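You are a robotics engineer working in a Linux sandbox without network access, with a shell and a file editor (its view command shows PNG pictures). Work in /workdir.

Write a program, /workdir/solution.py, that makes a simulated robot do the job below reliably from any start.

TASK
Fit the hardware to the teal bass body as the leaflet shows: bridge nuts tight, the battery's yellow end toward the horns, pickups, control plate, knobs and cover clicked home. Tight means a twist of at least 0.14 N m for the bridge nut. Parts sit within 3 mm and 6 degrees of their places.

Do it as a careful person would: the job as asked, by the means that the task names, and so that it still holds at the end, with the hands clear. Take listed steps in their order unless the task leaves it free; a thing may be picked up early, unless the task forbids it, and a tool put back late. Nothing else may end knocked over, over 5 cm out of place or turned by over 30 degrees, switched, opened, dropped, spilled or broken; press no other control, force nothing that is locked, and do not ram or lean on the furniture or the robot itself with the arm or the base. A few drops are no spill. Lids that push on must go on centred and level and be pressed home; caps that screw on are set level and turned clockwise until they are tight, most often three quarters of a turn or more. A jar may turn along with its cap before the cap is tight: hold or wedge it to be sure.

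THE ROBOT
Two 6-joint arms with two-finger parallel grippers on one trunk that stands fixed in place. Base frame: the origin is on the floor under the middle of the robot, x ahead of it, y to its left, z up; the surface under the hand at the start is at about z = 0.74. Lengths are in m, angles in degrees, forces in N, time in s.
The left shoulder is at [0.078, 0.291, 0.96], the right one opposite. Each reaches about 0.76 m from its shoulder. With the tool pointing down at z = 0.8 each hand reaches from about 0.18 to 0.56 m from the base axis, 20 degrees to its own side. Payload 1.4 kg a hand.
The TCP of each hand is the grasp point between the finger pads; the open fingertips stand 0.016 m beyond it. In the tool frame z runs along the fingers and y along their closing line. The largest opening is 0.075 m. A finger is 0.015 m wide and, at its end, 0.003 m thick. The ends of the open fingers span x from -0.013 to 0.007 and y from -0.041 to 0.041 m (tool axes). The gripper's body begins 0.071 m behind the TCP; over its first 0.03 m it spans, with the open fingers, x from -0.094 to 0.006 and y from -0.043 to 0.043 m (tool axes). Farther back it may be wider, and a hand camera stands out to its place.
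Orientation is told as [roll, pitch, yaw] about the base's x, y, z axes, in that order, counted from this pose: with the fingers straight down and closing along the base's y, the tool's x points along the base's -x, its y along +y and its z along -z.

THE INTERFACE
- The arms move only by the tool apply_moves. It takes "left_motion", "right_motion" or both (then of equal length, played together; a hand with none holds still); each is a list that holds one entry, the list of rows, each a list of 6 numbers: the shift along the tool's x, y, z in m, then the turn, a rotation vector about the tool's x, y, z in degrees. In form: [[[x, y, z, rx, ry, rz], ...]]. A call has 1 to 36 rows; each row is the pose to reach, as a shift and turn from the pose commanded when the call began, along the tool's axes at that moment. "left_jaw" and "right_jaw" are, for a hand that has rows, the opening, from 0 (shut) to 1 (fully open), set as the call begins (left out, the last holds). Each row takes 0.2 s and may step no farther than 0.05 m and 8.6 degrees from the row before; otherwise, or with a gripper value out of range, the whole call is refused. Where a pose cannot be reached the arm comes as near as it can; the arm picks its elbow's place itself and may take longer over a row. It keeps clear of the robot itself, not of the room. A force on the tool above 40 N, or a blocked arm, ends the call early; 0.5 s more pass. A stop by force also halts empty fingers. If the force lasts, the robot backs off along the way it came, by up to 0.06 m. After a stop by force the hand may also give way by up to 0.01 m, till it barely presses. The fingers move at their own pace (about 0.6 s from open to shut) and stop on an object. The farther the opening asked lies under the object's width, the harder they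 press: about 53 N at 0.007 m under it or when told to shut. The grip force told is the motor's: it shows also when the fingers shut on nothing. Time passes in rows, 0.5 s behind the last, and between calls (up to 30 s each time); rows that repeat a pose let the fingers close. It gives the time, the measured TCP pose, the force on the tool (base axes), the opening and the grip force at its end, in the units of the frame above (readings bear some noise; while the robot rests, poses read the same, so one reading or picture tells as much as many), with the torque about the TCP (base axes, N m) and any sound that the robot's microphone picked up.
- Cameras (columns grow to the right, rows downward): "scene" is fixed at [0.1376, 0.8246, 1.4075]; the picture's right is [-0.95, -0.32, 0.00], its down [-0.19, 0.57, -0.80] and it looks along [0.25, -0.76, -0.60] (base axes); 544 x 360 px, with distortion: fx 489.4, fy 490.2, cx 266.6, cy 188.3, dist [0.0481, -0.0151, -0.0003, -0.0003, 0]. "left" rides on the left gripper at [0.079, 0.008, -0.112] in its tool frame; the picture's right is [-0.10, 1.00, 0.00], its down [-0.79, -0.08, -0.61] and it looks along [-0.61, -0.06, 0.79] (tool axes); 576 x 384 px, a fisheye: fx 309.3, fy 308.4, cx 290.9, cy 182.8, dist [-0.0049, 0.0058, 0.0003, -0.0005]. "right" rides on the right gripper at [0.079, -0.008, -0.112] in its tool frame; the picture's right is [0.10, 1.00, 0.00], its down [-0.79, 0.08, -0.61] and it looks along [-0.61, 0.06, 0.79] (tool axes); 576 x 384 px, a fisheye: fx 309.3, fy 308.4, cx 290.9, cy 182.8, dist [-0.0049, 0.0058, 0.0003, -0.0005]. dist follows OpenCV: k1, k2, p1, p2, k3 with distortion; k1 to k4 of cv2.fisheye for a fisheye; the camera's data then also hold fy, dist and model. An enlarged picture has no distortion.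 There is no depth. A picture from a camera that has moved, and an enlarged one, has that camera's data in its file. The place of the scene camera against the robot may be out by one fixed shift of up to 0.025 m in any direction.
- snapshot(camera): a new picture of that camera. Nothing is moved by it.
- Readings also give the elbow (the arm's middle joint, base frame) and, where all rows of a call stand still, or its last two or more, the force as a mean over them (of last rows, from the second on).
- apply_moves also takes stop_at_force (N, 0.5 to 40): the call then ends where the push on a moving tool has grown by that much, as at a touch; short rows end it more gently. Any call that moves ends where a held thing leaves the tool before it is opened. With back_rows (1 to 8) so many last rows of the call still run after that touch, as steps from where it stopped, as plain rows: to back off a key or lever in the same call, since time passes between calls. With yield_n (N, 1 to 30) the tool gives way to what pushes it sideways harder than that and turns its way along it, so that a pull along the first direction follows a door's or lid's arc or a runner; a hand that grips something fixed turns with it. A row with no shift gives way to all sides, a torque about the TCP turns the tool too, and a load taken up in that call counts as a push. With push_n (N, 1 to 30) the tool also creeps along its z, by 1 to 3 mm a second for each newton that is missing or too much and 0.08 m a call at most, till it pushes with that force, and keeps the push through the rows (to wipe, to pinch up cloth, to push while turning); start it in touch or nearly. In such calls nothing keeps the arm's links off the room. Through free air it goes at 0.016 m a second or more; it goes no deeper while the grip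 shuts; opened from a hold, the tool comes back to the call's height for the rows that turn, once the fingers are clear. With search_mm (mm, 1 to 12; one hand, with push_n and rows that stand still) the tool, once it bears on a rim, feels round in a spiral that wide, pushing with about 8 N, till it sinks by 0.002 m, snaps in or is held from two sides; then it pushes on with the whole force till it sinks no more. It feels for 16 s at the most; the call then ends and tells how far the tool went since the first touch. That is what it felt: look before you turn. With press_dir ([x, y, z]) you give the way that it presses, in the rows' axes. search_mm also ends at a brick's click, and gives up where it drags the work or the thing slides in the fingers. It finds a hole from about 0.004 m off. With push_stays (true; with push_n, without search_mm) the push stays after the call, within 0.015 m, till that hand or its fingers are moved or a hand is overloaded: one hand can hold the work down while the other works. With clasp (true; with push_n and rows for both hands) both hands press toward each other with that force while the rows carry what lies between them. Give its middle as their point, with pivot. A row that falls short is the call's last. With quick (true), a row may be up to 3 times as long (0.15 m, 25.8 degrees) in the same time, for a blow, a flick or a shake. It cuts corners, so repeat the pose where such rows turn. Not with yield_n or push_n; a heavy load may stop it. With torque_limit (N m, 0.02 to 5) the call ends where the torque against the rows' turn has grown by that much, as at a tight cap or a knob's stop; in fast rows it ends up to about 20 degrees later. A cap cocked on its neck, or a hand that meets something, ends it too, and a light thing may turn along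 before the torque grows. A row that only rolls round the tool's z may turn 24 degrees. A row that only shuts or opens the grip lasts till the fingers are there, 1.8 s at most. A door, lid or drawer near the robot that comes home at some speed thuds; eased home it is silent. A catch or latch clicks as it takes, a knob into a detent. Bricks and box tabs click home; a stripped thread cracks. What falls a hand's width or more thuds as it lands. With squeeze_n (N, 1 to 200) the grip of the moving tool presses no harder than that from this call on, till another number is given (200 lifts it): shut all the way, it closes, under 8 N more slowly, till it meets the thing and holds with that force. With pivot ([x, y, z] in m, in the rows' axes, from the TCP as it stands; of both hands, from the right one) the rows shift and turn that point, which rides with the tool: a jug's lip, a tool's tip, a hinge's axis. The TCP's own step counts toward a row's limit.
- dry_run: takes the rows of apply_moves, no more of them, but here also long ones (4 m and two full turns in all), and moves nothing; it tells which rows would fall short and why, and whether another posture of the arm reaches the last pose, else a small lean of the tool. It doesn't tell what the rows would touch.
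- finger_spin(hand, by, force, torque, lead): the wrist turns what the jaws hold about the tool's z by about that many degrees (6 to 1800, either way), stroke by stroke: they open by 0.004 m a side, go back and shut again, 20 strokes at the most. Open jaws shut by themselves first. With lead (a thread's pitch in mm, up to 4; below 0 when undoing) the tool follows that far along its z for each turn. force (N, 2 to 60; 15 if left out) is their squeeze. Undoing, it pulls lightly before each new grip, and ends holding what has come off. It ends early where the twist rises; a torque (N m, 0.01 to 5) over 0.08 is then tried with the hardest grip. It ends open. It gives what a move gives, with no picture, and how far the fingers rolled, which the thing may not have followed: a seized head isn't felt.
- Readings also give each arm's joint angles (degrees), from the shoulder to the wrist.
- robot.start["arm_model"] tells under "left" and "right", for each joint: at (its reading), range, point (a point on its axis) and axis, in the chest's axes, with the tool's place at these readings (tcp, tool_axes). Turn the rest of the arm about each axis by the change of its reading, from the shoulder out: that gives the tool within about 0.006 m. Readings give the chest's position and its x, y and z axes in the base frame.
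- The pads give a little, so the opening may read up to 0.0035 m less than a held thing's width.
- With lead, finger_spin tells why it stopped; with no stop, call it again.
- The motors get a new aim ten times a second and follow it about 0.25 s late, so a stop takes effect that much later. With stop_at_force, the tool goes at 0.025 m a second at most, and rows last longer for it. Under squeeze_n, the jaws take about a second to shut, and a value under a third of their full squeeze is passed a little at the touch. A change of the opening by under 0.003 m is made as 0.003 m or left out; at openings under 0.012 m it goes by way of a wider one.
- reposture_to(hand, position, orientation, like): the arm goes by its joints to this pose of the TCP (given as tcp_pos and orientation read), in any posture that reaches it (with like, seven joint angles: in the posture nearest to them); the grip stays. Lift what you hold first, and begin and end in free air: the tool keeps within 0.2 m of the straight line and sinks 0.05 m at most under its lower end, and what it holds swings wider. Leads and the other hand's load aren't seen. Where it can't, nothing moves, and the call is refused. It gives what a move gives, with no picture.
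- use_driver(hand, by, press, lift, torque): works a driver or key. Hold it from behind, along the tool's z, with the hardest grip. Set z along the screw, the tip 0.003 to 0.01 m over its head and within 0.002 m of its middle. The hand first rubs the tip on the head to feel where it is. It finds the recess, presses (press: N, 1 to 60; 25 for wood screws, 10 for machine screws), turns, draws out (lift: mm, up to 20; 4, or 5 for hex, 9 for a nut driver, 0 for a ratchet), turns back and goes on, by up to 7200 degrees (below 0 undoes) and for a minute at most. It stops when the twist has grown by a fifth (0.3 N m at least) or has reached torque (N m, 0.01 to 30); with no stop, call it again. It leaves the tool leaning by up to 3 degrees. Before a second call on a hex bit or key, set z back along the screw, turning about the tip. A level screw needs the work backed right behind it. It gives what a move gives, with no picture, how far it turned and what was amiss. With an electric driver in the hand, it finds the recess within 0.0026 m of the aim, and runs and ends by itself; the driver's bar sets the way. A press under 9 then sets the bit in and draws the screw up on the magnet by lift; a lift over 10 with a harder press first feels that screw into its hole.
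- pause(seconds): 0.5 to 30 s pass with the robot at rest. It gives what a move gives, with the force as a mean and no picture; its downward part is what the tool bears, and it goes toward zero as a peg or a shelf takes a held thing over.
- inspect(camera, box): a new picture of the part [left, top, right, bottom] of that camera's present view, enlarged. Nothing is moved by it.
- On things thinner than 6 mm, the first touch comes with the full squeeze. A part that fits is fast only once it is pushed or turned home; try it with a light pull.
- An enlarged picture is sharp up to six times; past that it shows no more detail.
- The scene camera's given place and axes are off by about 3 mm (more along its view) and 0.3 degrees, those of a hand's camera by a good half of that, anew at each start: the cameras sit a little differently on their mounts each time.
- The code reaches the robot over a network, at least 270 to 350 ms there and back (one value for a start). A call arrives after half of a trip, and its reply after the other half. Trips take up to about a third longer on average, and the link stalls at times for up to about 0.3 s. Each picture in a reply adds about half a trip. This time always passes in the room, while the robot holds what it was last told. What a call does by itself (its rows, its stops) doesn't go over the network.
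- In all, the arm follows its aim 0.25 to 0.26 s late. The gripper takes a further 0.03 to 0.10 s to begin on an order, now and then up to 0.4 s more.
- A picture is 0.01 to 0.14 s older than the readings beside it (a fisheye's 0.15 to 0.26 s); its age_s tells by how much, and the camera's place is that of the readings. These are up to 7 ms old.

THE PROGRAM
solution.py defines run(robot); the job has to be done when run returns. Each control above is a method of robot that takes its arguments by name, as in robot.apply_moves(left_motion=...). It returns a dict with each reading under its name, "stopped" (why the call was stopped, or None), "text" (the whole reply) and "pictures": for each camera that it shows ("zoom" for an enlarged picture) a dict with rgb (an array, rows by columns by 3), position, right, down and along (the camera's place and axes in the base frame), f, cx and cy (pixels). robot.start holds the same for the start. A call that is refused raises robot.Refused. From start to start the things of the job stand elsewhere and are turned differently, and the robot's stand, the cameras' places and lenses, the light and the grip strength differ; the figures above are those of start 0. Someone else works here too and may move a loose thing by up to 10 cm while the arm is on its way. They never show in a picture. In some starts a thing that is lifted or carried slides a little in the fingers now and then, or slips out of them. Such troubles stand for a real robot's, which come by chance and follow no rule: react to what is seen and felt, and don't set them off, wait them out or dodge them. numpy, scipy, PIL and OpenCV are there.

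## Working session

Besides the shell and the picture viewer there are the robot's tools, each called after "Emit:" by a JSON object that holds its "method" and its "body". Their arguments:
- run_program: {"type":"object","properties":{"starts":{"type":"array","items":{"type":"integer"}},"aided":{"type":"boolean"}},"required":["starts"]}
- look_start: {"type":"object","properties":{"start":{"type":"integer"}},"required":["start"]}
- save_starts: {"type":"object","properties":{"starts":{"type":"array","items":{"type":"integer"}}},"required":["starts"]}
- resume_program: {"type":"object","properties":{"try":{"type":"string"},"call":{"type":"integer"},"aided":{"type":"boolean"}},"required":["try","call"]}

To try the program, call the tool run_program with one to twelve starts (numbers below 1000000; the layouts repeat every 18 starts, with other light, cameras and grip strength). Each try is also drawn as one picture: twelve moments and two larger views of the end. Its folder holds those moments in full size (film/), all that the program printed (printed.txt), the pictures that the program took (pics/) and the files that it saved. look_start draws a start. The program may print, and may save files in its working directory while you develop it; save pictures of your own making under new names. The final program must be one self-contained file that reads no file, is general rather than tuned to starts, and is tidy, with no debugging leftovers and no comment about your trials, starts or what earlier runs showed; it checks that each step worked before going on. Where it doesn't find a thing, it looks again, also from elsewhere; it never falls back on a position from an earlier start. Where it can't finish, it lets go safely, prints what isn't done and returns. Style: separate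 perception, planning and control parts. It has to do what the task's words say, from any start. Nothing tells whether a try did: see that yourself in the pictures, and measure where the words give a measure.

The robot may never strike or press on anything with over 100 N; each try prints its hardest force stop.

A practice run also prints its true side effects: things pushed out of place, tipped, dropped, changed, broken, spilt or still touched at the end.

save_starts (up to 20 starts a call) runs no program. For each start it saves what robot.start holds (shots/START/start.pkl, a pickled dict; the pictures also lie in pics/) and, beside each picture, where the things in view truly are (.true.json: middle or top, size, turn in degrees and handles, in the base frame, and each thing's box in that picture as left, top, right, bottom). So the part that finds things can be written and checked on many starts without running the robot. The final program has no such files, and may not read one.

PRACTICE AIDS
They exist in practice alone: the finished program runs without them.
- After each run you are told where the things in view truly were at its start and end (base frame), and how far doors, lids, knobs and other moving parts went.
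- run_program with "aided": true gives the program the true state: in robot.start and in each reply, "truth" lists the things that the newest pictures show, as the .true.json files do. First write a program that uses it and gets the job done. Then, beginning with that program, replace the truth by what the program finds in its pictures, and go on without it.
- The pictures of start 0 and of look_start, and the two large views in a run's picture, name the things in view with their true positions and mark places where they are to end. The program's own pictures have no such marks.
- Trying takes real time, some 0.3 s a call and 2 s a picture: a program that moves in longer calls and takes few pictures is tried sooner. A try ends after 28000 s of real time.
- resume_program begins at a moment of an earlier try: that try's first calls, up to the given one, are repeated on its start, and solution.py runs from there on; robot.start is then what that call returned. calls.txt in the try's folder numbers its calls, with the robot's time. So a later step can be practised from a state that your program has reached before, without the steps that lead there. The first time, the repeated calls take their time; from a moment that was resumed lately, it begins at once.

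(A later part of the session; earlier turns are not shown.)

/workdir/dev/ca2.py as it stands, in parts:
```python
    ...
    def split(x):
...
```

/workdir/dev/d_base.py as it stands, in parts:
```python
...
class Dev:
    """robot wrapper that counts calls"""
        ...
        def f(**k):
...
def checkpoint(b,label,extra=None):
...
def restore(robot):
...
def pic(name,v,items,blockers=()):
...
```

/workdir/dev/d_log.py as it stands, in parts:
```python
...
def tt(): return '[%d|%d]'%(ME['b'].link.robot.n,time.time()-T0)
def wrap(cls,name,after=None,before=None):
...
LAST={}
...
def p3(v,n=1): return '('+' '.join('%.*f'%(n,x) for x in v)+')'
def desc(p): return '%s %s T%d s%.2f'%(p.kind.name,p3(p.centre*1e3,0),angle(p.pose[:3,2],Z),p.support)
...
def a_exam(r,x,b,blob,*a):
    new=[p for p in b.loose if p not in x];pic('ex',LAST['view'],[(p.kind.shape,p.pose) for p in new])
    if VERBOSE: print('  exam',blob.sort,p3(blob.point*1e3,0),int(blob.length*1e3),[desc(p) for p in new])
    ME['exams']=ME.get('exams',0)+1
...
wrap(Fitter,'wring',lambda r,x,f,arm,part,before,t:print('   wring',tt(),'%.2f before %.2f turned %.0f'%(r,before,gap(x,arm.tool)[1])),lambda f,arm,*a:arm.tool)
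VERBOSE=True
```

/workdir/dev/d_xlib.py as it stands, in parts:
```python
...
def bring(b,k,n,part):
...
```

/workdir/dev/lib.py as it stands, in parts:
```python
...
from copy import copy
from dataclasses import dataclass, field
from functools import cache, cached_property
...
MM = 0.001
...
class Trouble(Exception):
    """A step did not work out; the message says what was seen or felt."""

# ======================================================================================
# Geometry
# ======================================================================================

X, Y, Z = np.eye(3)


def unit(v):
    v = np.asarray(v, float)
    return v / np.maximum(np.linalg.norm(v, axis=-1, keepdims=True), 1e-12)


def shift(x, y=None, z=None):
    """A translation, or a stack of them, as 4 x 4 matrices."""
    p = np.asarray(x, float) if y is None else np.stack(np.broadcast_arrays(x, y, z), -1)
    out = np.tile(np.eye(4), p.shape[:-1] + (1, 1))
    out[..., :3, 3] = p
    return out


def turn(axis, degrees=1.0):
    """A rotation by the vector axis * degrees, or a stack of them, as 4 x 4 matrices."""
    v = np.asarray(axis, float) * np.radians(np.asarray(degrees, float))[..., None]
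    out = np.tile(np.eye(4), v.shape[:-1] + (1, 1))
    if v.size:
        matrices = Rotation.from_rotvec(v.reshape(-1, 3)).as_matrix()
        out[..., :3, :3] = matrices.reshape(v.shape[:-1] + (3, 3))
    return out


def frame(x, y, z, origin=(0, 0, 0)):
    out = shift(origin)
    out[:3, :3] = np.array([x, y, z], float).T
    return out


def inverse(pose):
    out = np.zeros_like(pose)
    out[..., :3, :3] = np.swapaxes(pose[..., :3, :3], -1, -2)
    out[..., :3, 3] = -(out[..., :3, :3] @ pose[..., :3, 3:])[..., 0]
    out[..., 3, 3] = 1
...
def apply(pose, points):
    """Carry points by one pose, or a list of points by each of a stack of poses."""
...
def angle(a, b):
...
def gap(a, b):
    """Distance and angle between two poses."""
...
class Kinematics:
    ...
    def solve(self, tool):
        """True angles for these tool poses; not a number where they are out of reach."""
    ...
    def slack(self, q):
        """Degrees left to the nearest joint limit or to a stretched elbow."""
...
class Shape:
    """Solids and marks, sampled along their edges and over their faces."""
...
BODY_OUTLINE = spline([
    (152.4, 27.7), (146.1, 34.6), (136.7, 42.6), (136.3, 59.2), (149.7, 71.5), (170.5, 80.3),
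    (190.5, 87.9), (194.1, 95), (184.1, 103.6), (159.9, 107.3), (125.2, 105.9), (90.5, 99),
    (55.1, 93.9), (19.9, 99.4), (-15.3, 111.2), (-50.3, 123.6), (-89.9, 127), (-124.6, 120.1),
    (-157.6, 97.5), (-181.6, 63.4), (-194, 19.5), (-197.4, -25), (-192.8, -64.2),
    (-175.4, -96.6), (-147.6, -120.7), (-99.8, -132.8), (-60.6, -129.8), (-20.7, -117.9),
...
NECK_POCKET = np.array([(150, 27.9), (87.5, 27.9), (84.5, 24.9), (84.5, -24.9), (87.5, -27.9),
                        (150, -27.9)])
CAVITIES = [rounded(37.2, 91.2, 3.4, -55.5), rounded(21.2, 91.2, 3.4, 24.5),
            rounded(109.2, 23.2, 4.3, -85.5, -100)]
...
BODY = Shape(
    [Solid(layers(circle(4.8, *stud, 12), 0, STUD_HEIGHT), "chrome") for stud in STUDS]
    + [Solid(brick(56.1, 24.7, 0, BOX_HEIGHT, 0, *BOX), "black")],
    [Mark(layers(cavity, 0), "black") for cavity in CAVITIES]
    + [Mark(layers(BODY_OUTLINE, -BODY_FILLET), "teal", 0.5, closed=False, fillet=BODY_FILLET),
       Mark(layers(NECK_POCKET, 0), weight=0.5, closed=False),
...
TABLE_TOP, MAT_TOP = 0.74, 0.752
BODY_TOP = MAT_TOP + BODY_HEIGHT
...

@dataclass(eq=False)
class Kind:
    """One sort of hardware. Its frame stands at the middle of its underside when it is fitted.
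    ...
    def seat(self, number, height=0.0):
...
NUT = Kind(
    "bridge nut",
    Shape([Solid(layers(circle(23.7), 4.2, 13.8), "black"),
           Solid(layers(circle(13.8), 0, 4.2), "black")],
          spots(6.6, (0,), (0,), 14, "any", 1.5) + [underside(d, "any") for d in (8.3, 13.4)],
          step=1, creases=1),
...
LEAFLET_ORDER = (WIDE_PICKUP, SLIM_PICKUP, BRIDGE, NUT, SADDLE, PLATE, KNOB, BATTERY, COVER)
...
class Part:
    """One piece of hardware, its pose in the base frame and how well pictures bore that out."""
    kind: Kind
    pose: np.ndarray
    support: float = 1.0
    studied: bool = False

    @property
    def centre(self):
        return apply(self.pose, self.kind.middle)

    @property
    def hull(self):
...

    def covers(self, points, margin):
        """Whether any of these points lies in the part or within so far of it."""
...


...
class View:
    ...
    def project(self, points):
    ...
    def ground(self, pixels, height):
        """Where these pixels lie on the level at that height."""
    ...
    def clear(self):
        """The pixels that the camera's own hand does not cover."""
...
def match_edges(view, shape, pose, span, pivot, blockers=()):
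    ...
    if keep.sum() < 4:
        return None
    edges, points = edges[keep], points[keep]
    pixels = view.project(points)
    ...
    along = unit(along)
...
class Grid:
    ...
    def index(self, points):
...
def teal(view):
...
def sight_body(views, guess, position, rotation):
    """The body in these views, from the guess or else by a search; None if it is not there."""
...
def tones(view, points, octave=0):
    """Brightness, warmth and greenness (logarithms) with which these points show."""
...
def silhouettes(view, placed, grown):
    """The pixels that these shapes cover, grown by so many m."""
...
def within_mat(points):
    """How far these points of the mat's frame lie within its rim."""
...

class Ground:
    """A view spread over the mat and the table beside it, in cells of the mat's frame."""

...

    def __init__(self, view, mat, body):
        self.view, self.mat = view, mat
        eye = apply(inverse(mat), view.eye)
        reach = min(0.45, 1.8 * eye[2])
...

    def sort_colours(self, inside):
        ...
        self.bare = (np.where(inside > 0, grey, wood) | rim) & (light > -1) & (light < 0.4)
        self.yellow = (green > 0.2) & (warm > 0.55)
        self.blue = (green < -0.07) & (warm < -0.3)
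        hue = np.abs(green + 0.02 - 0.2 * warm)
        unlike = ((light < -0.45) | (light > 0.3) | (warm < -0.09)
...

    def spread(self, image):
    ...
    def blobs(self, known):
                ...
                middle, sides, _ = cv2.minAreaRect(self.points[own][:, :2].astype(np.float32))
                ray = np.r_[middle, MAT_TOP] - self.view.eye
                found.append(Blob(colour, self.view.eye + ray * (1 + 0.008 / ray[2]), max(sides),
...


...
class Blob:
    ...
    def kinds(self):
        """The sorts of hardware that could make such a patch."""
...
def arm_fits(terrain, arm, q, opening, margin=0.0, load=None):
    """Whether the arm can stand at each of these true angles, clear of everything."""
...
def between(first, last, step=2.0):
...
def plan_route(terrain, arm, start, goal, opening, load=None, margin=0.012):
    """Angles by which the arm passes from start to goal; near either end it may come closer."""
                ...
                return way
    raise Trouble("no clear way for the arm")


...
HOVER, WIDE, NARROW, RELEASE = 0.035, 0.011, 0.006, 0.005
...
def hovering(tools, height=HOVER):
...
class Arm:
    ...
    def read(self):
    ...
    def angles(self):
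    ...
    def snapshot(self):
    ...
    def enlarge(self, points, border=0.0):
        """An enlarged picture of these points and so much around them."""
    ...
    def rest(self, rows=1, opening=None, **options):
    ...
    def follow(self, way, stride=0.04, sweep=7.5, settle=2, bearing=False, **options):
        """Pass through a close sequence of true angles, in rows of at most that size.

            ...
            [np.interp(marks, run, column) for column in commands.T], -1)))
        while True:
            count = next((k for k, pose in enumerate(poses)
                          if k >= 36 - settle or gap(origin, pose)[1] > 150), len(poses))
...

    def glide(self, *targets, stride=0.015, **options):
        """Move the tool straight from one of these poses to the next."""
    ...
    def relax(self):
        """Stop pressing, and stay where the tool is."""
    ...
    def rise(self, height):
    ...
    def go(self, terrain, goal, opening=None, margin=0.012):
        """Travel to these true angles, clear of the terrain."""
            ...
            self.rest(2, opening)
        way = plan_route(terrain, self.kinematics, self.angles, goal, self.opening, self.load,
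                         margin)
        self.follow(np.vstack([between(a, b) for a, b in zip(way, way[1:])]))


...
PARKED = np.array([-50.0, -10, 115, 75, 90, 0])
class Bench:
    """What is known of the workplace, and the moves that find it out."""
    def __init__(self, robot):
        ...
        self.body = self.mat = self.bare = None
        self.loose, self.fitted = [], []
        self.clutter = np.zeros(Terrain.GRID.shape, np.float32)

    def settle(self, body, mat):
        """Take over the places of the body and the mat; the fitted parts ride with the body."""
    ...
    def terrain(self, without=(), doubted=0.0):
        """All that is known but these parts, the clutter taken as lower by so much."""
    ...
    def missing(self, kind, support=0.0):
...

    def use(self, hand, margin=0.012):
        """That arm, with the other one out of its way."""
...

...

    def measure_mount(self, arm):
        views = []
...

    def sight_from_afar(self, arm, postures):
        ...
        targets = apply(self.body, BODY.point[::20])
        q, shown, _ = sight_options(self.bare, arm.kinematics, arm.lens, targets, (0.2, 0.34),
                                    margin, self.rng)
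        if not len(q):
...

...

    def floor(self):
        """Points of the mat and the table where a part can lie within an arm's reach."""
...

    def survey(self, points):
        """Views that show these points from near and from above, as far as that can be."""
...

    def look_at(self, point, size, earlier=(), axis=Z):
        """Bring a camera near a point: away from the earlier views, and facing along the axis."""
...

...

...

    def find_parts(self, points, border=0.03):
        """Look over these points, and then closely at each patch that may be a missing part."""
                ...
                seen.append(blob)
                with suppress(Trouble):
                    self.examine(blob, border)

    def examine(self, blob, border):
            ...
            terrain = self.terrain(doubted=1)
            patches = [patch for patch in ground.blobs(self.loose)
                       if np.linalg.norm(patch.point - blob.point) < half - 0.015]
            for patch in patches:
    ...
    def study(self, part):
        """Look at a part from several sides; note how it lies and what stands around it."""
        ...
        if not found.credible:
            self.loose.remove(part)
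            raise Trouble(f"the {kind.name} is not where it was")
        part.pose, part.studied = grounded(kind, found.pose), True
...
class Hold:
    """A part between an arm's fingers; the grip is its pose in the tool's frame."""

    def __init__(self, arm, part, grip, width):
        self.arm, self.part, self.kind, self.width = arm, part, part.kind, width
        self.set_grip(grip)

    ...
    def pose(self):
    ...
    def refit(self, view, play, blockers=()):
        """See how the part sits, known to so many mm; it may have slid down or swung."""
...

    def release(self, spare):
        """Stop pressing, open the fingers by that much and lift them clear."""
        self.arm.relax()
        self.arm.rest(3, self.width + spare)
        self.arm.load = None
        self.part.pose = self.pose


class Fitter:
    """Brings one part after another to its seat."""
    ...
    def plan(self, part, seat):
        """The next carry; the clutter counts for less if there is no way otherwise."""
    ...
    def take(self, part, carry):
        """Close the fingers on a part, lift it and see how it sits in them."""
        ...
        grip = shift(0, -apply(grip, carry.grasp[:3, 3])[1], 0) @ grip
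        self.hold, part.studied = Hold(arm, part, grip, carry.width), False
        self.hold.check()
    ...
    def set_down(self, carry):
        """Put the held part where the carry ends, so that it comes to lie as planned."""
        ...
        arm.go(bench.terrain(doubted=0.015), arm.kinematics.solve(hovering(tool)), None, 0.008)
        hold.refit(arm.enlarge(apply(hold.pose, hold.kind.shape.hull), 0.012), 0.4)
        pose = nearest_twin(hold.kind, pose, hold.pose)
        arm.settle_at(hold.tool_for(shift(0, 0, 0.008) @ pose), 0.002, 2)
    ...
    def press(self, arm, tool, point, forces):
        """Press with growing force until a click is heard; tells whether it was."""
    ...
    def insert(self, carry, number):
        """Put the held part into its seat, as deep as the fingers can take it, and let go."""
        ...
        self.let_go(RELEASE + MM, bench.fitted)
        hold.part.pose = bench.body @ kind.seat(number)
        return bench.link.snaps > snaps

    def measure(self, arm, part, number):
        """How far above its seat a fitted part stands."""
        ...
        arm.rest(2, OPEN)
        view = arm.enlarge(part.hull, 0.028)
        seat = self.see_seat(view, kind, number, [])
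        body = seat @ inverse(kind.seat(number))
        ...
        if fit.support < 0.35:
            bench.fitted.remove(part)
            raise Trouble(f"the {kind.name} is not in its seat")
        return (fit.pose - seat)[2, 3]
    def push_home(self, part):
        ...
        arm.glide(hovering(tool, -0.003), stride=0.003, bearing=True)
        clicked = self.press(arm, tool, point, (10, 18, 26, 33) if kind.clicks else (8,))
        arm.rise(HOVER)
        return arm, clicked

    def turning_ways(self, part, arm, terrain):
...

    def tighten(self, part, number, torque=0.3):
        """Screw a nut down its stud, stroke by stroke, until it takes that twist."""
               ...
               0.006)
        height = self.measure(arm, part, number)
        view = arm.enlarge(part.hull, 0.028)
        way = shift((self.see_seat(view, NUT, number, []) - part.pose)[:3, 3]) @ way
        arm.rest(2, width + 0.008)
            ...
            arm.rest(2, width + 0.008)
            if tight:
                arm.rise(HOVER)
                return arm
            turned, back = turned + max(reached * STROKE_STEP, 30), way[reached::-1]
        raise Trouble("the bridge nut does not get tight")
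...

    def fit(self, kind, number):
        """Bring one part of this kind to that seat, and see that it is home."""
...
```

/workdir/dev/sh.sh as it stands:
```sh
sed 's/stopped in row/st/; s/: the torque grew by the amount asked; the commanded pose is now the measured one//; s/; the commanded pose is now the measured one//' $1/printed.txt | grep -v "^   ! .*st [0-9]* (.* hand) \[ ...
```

View /workdir/runs/034_start31/film.png

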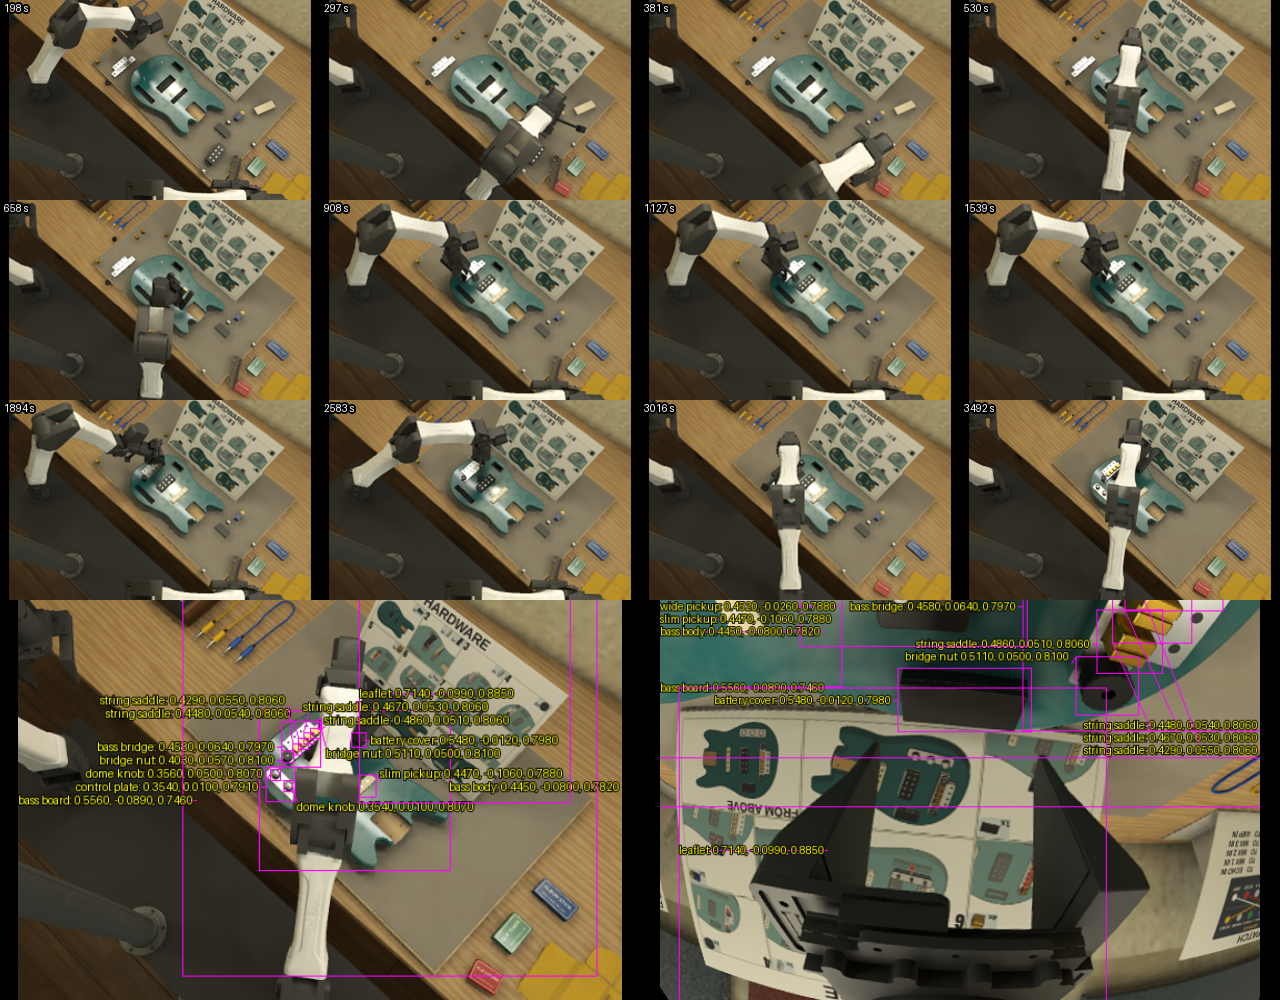

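```bash
cd /workdir
python3 - <<'E'
import re
def sub(p,a,b,n=1):
    s=open(p).read();assert s.count(a)>=1,(p,a);open(p,'w').write(s.replace(a,b) if n==0 else s.replace(a,b,n))
# parts
sub('src/44_parts.py','''    """One piece of hardware, its pose in the base frame and how well pictures bore that out."""
    kind: Kind
    pose: np.ndarray
    support: float = 1.0
    studied: bool = False
''','''    """One piece of hardware, its pose in the base frame and how well pictures bore that out.

    Once it is put in, it has a seat's number; it is fast when it has clicked or is tight.
    """
    kind: Kind
    pose: np.ndarray
    support: float = 1.0
    studied: bool = False
    number: int = None
    fast: bool = False
''')
# spot: body top
p='src/57_spot.py'
sub(p,'''        self.view, self.mat = view, mat
''','''        self.view, self.mat, self.level = view, mat, MAT_TOP
''')
sub(p,'''        self.yellow = (green > 0.2) & (warm > 0.55)
        self.blue = (green < -0.07) & (warm < -0.3)
''','''        self.yellow, self.blue = coloured(warm, green)
''')
sub(p,'''class Ground:
''','''def coloured(warm, green):
    """Where these tones are yellow, and where they are blue."""
    return (green > 0.2) & (warm > 0.55), (green < -0.07) & (warm < -0.3)


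class Ground:
''')
sub(p,'ray = np.r_[middle, MAT_TOP] - self.view.eye','ray = np.r_[middle, self.level] - self.view.eye')
sub(p,'''@dataclass(eq=False)
class Blob:''','''class BodyTop(Ground):
    """A view spread over the top of the body, where a part may have come to lie."""

    def __init__(self, view, body):
        local = np.stack(np.mgrid[-0.22:0.22:self.CELL, -0.16:0.14:self.CELL, 0:1], -1)[:, :, 0]
        self.view, self.level, self.points = view, BODY_TOP, apply(body, local)
        self.pixels = view.project(self.points)
        top = np.zeros(local.shape[:2], np.uint8)
        for outline, value in ((BODY_OUTLINE, 1), (NECK_POCKET, 0), *((c, 0) for c in CAVITIES)):
            cells = (outline * MM - local[0, 0, :2]) / self.CELL
            cv2.fillPoly(top, [cells[:, ::-1].astype(np.int32)], value)
        covered = silhouettes(view, [(Shape([solid]), body) for solid in BODY.solids], 0.002)
        self.shown = ((self.spread(view.clear() & (covered == 0)) > 0.99) & (top > 0)
                      & ((self.pixels > 3) & (self.pixels < view.size - 4)).all(-1))
        self.yellow, self.blue = coloured(*tones(view, self.points)[1:])
        self.pale = (self.spread(teal(view)) < 0.5) & ~self.yellow & ~self.blue


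@dataclass(eq=False)
class Blob:''')
# bench
p='src/76_bench.py'
sub(p,'''        self.loose, self.fitted = [], []
''','''        self.loose, self.fitted, self.last_seen = [], [], {}
''')
sub(p,'''    def use(self, hand''','''    def lose(self, part):
        """Note that a part is no longer where it was thought to be."""
        for parts in (self.loose, self.fitted):
            if part in parts:
                parts.remove(part)
        self.last_seen[part.kind] = part.centre

    def use(self, hand''')
s=open(p).read()
a=s.index('    def floor(self):');b=s.index('    def survey(')
s=s[:a]+'''    def floor(self, top=MAT_TOP):
        """Points up to that level where a part can lie within an arm's reach."""
        places = np.stack(np.mgrid[-0.21:0.36:0.02, -0.52:0.521:0.02, 0:1], -1).reshape(-1, 3)
        points = apply(self.mat, places)
        points[:, 2] = self.bare.height(points) + 0.008
        reach = [np.linalg.norm((points - arm.kinematics.base)[:, :2], axis=1)
                 for arm in self.arms.values()]
        return points[(self.bare.height(points, 0.006) < top + 0.003) & (np.min(reach, 0) < 0.68)]

'''+s[b:]
a=s.index('    def find_parts(');b=s.index('        while True:\n            terrain = self.terrain(doubted=1)')
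s=s[:a]+'''    def grounds(self, view, points):
        """The view spread over the levels on which these points lie."""
        high = points[:, 2] > BODY_TOP
        return ([Ground(view, self.mat, self.body)] if not high.all() else []) + (
            [BodyTop(view, self.body)] if high.any() else [])

    def find_parts(self, points, kinds=LEAFLET_ORDER, support=0.6):
        """Look over these points, and then closely at each patch that may be a missing part."""
        blobs = [blob for view in self.survey(points) for ground in self.grounds(view, points)
                 for blob in ground.blobs(self.loose + self.fitted)]

        def order(blob):
            outside = -within_mat(apply(inverse(self.mat), blob.point)) - blob.length / 2
            return np.ceil(max(outside, 0) / 0.02), blob.point[1] > 0, blob.cut, -blob.length

        seen = []
        for blob in sorted(blobs, key=order):
            known = any(part.covers(blob.point[None], 0.011) for part in self.loose)
            again = any(np.linalg.norm(blob.point - other.point) < 0.012
                        and blob.length < 1.5 * other.length for other in seen)
            wanted = any(kind in kinds and self.missing(kind, support) > 0 for kind in blob.kinds())
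            near = np.linalg.norm(points - blob.point, axis=1).min() < 0.05 + blob.length / 2
            if wanted and near and not (known and blob.length < 0.14 or again):
                seen.append(blob)
                with suppress(Trouble):
                    self.examine(blob)

    def seek(self, kind):
        """A loose part of this kind; a missing one is sought near its last place, then all over."""
        floor = self.floor(BODY_TOP)
        away = np.linalg.norm((floor - self.last_seen.get(kind, np.inf))[:, :2], axis=1)
        for points in (floor[away < 0.13], floor, None):
            parts = [part for part in self.loose if part.kind is kind]
            if parts:
                return min(parts, key=lambda part: (not part.studied, angle(part.pose[:3, 2], Z)))
            if points is not None and len(points):
                self.find_parts(points, [kind], 0.0)
        raise Trouble(f"a {kind.name} is not to be found")

    def examine(self, blob):
        """Note the parts that an enlarged picture shows where this patch was."""
        half = max(blob.length / 2, 0.025) + 0.03
        view = self.look_at(blob.point, blob.length).enlarge(blob.point[None], half)
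        (ground,), tried, found = self.grounds(view, blob.point[None]), [], []
'''+s[b:]
s=s.replace('''            patches = [patch for patch in ground.blobs(self.loose)
''','''            patches = [patch for patch in ground.blobs(self.loose + self.fitted)
''')
s=s.replace('''            self.loose.remove(part)
            raise Trouble(f"the {kind.name} is not where it was")''','''            self.lose(part)
            raise Trouble(f"the {kind.name} is not where it was")''')
s=s.replace('''    def measure_mount(''','''    def find_body_again(self):
        """Look whether the body still lies where it did."""
        view = self.look_at(self.body[:3, 3], 0.3, distances=(0.27, 0.34)).snapshot()
        fit = sight_body([view], self.body, 6, 2)
        if fit and gap(fit.pose, self.body)[0] > 0.004:
            self.settle(fit.pose, self.mat)

    def measure_mount(''')
s=s.replace('def look_at(self, point, size, earlier=(), axis=Z):','def look_at(self, point, size, earlier=(), axis=Z, distances=(0.19, 0.25)):')
s=s.replace('''arm.lens, targets,
                                          (0.19, 0.25), 0.035, self.rng)''','''arm.lens, targets, distances,
                                          0.035, self.rng)''')
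open(p,'w').write(s)
# control
sub('src/70_control.py','''        way = plan_route(terrain, self.kinematics, self.angles, goal, self.opening, self.load,
                         margin)
        self.follow(np.vstack([between(a, b) for a, b in zip(way, way[1:])]))
''','''        for room in (margin, margin / 3):
            way = plan_route(terrain, self.kinematics, self.angles, goal, self.opening, self.load,
                             room)
            if way:
                self.follow(np.vstack([between(a, b) for a, b in zip(way, way[1:])]))
                return
        raise Trouble(f"no clear way for the {self.hand} arm")

    def back_off(self, terrain):
        """Stop pressing and draw the hand up until it is well clear of the terrain."""
        self.relax()
        for _ in range(4):
            if arm_fits(terrain, self.kinematics, self.angles[None], self.opening, 0.015,
                        self.load)[0]:
                break
            tools = [hovering(self.tool, 0.025), self.tool @ shift(0, 0, -0.025)]
            self.glide(max(tools, key=lambda tool: min(
                self.kinematics.slack(self.kinematics.solve(tool)), 1)))
''')
sub('src/60_terrain.py','''    raise Trouble("no clear way for the arm")
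''','''    return None
''')
# handling
p='src/80_handling.py'
sub(p,'''    def __init__(self, arm, part, grip, width):
        self.arm, self.part, self.kind, self.width = arm, part, part.kind, width
''','''    def __init__(self, arm, part, grip, carry):
        self.arm, self.part, self.kind, self.width = arm, part, part.kind, carry.width
        self.way_back = replace(carry, place=arm.tool, grasp=inverse(grip), rest=part.pose)
''')
sub('src/00_head.py','import dataclass, field','import dataclass, field, replace')
sub(p,'Hold(arm, part, grip, carry.width), False','Hold(arm, part, grip, carry), False')
sub(p,'''        hold.refit(arm.enlarge(apply(hold.pose, hold.kind.shape.hull), 0.012), 0.4)
''','''        with suppress(Trouble):
            hold.refit(arm.enlarge(apply(hold.pose, hold.kind.shape.hull), 0.012), 0.4)
''')
sub(p,'''        hold.part.pose = bench.body @ kind.seat(number)
        return bench.link.snaps > snaps
''','''        hold.part.pose, hold.part.number = bench.body @ kind.seat(number), number
        hold.part.fast = kind is not NUT and (bench.link.snaps > snaps or not kind.clicks)
''')
sub(p,'''            bench.fitted.remove(part)
            raise Trouble''','''            bench.lose(part)
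            raise Trouble''')
sub(p,'''        clicked = self.press(arm, tool, point, (10, 18, 26, 33) if kind.clicks else (8,))
        arm.rise(HOVER)
        return arm, clicked
''','''        part.fast |= self.press(arm, tool, point, (10, 18, 26, 33) if kind.clicks else (8,))
        arm.rise(HOVER)
        return arm
''')
sub(p,'''            if tight:
                arm.rise(HOVER)
''','''            if tight:
                part.fast = True
                arm.rise(HOVER)
''')
s=open(p).read()
a=s.index('    def fit(self')
s=s[:a]+'''    def bring(self, kind, number):
        """Put a loose part into that seat, by as many carries as it takes; returns the last arm."""
        bench = self.bench
        part = bench.seek(kind)
        for _ in range(6):
            if not part.studied:
                bench.study(part)
            carry = self.plan(part, bench.body @ kind.seat(number))
            self.take(part, carry)
            if carry.rest is None:
                self.insert(carry, number)
                return bench.arms[carry.hand]
            self.set_down(carry)
        raise Trouble(f"the {kind.name} does not come to lie as it is needed")

    def fit(self, kind, number):
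        """Fill a seat, or go on with the part that is in it, and see that the part is home."""
        bench = self.bench
        arm = (bench.look_at((bench.body @ kind.seat(number, 0.02))[:3, 3], kind.size)
               if bench.seated(kind, number) else self.bring(kind, number))
        part = bench.seated(kind, number)
        for _ in range(3):
            height = self.measure(arm, part, number)
            if height < 0.0018 and part.fast:
                return
            arm = self.tighten(part, number, height) if kind is NUT else self.push_home(part)
        if self.measure(arm, part, number) > 0.0018 or not part.fast:
            raise Trouble(f"the {kind.name} does not go home")

    def recover(self):
        """After a mishap: put back what is still held, and get both hands open and clear."""
        bench, hold = self.bench, self.hold
        if hold and hold.firm:
            if hold.part in bench.loose:
                bench.loose.remove(hold.part)
            with suppress(Trouble):
                hold.arm.back_off(bench.terrain(doubted=1))
                self.set_down(hold.way_back)
                hold.part.studied = False
        if self.hold:
            self.give_up()
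        for arm in bench.arms.values():
            with suppress(Trouble):
                arm.back_off(bench.terrain(doubted=0.015))

    def give_up(self):
        """Open the fingers where they are, after lowering what they may still hold."""
        bench, hold, arm = self.bench, self.hold, self.hold.arm
        self.hold, taken = None, hold.part not in bench.loose
        if taken and arm.opening > 0.004:
            hull = apply(hold.pose, hold.kind.shape.hull)
            drop = (hull[:, 2] - bench.terrain(doubted=1).height(hull)).min()
            with suppress(Trouble):
                arm.glide(shift(0, 0, -drop) @ arm.tool, stride=0.006, bearing=True)
        hold.release(max(arm.opening - hold.width, 0) + WIDE, taken)
        if taken:
            bench.lose(hold.part)
'''
s=s.replace('''    def release(self, spare):
        """Stop pressing, open the fingers by that much and lift them clear."""
        self.arm.relax()
        self.arm.rest(3, self.width + spare)
        self.arm.load = None
        self.part.pose = self.pose
''','''    def release(self, spare, carried=True):
        """Stop pressing and open the fingers by that much."""
        self.arm.load = None
        self.arm.relax()
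        self.arm.rest(3, self.width + spare)
        if carried:
            self.part.pose = self.pose
''')
s=s.replace('def tighten(self, part, number, torque=0.3):','def tighten(self, part, number, height, torque=0.3):')
s=s.replace('''        height = self.measure(arm, part, number)
        view = arm.enlarge(part.hull, 0.028)
        way =''','''        view = arm.enlarge(part.hull, 0.028)
        way =''')
open(p,'w').write(s)
sub('src/76_bench.py','''    def lose(self, part):''','''    def seated(self, kind, number):
        return next((part for part in self.fitted if part.kind is kind and part.number == number),
                    None)

    def lose(self, part):''')
open('src/90_job.py','w').write('''

# ======================================================================================
# The job
# ======================================================================================

class Job:
    """The steps of the leaflet, each tried again after a mishap."""

    ATTEMPTS = 7

    def __init__(self, robot):
        self.bench = Bench(robot)
        self.fitter = Fitter(self.bench)
        self.todo = [kind for kind in LEAFLET_ORDER for _ in kind.seats]

    def persist(self, step, *arguments):
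        """Do a step; after a mishap clear the hands, look at the body and try again."""
        for attempt in range(1, self.ATTEMPTS + 1):
            try:
                return step(*arguments)
            except Trouble as trouble:
                if self.bench.body is not None:
                    self.fitter.recover()
                if attempt == self.ATTEMPTS:
                    raise
                print(f"Trying again: {trouble}.")
                if self.bench.body is not None:
                    with suppress(Trouble):
                        self.bench.find_body_again()

    def next_seat(self, kind):
        """The free seat nearest to the robot, as the fingers slant away from it."""
        free = [number for number in range(len(kind.seats)) if not self.bench.seated(kind, number)]
        return min(free, key=lambda number: (self.bench.body @ kind.seat(number))[0, 3])

    def prepare(self):
        self.persist(self.bench.set_up)
        self.persist(self.bench.find_parts, self.bench.floor())

    def assemble(self):
        while self.todo:
            self.persist(self.fitter.fit, self.todo[0], self.next_seat(self.todo[0]))
            self.todo.pop(0)

    def withdraw(self):
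        """Take both hands away from the work."""
        if self.bench.body is not None:
            for arm in self.bench.arms.values():
                with suppress(Trouble):
                    arm.go(self.bench.terrain(), PARKED)


def run(robot):
    job = Job(robot)
    try:
        job.prepare()
        job.assemble()
    except Trouble as trouble:
        print(f"Stopped: {trouble}.")
    job.withdraw()
    print("Not done: " + ", ".join(kind.name for kind in job.todo) + "." if job.todo
          else "All hardware is fitted.")
''')
open('dev/d_run.py','w').write('''import traceback,resource
VERBOSE=False
real_run=run
def a_fit(r,x,f,k,n):
    checkpoint(f.bench,k.name)
wrap(Fitter,'fit',a_fit,lambda f,k,n:print('==',k.name,n))
def b_rec(f):
    print('  TROUBLE',tt(),sys.exc_info()[1]);'view' in LAST and pic('trouble',LAST['view'],[])
wrap(Fitter,'recover',None,b_rec)
wrap(globals(),'calibrate',lambda r,*a:LAST.update(misses=r[1]))
def a_find(r,x,b,pts,*a):
    print('find',len(pts),'missing',{k.name:int(b.missing(k)) for k in LEAFLET_ORDER if b.missing(k)},'exams',ME.get('exams'),tt(),[desc(p) for p in b.loose if p not in x or VERBOSE])
    if not a: checkpoint(b,'inventory')
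wrap(Bench,'find_parts',a_find,lambda b,*a:list(b.loose))
wrap(Bench,'set_up',lambda r,x,b:(print('misses',p3(LAST['misses'])),checkpoint(b,'set_up')))
def run(robot):
    b,x=restore(robot);job=Job(Dev(robot)) if b is None else Job.__new__(Job)
    if b is not None:
        job.bench=b;job.fitter=Fitter(b);job.todo=[k for k in LEAFLET_ORDER for _ in k.seats][len(b.fitted):]
        for k,v in vars(Bench(b.link.robot)).items(): vars(b).setdefault(k,v)
        job.prepare=lambda:b.loose or b.fitted or b.find_parts(b.floor())
    ME['b']=job.bench;globals()['Job']=lambda robot:job
    out=sys.stdout;sys.stdout=open('log.txt','w',buffering=1)
    try: real_run(robot)
    except Exception: traceback.print_exc(file=sys.stdout);traceback.print_exc(limit=-2,file=out)
    sys.stdout=out
    lines=open('log.txt').read().split('\\n')
    print('\\n'.join(l[:150] for l in lines if l.startswith(('  TROUBLE','Stopped','Not done','All hard'))))
    print('hops',sum(l.startswith('   aim') for l in lines)-2*len(job.bench.fitted),tt(),'cpu %.0f mem %d'%(time.process_time(),resource.getrusage(0).ru_maxrss/1e3))
''')
s=open('dev/d_log.py').read().replace('VERBOSE=True\n','')
s=s.replace("if VERBOSE: print('  exam'","print('  exam'")
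open('dev/d_log.py','w').write(s)
E
sed -i 's/printed.txt/log.txt/' dev/sh.sh
python3 dev/build.py d_base.py d_log.py d_run.py; python3 -c "import solution"; cat > dev/names.py <<'E'
import ast,builtins,sys
src=open(sys.argv[1] if len(sys.argv)>1 else '/workdir/dev/lib.py').read();t=ast.parse(src)
defined=set(dir(builtins));used={}
for n in ast.walk(t):
    if isinstance(n,(ast.FunctionDef,ast.ClassDef)): defined.add(n.name)
    elif isinstance(n,ast.arg): defined.add(n.arg)
    elif isinstance(n,ast.alias): defined.add((n.asname or n.name).split('.')[0])
    elif isinstance(n,ast.ExceptHandler) and n.name: defined.add(n.name)
    elif isinstance(n,ast.Name):
        (defined.add(n.id) if not isinstance(n.ctx,ast.Load) else used.setdefault(n.id,n.lineno))
attrs={n.attr for n in ast.walk(t) if isinstance(n,ast.Attribute) and isinstance(n.ctx,ast.Load)}
print('undefined',{k:v for k,v in used.items() if k not in defined})
print('unused',sorted(d for d in defined-set(dir(builtins)) if d not in used and d not in attrs and not d.startswith('_')))
print('unused attrs',sorted({n.attr for n in ast.walk(t) if isinstance(n,ast.Attribute) and isinstance(n.ctx,ast.Store)}-attrs))
print('long',[i+1 for i,l in enumerate(src.split('\n')) if len(l)>100])
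E
python3 dev/names.py
```

```text
undefined {}
unused []
unused attrs []
long [473, 565, 600, 604, 963, 1085, 1089, 1137, 1260, 1333, 1548, 2395, 2487]
```

```bash
cd /workdir; (for i in $(seq 1 200); do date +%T; free -m | sed -n 2p; ps -eo pcpu,rss,comm --sort=-pcpu | head -9 | tr '\n' ';'; echo; sleep 60; done > /tmp/mon.txt 2>&1 &)
```

```text
(no output)
```

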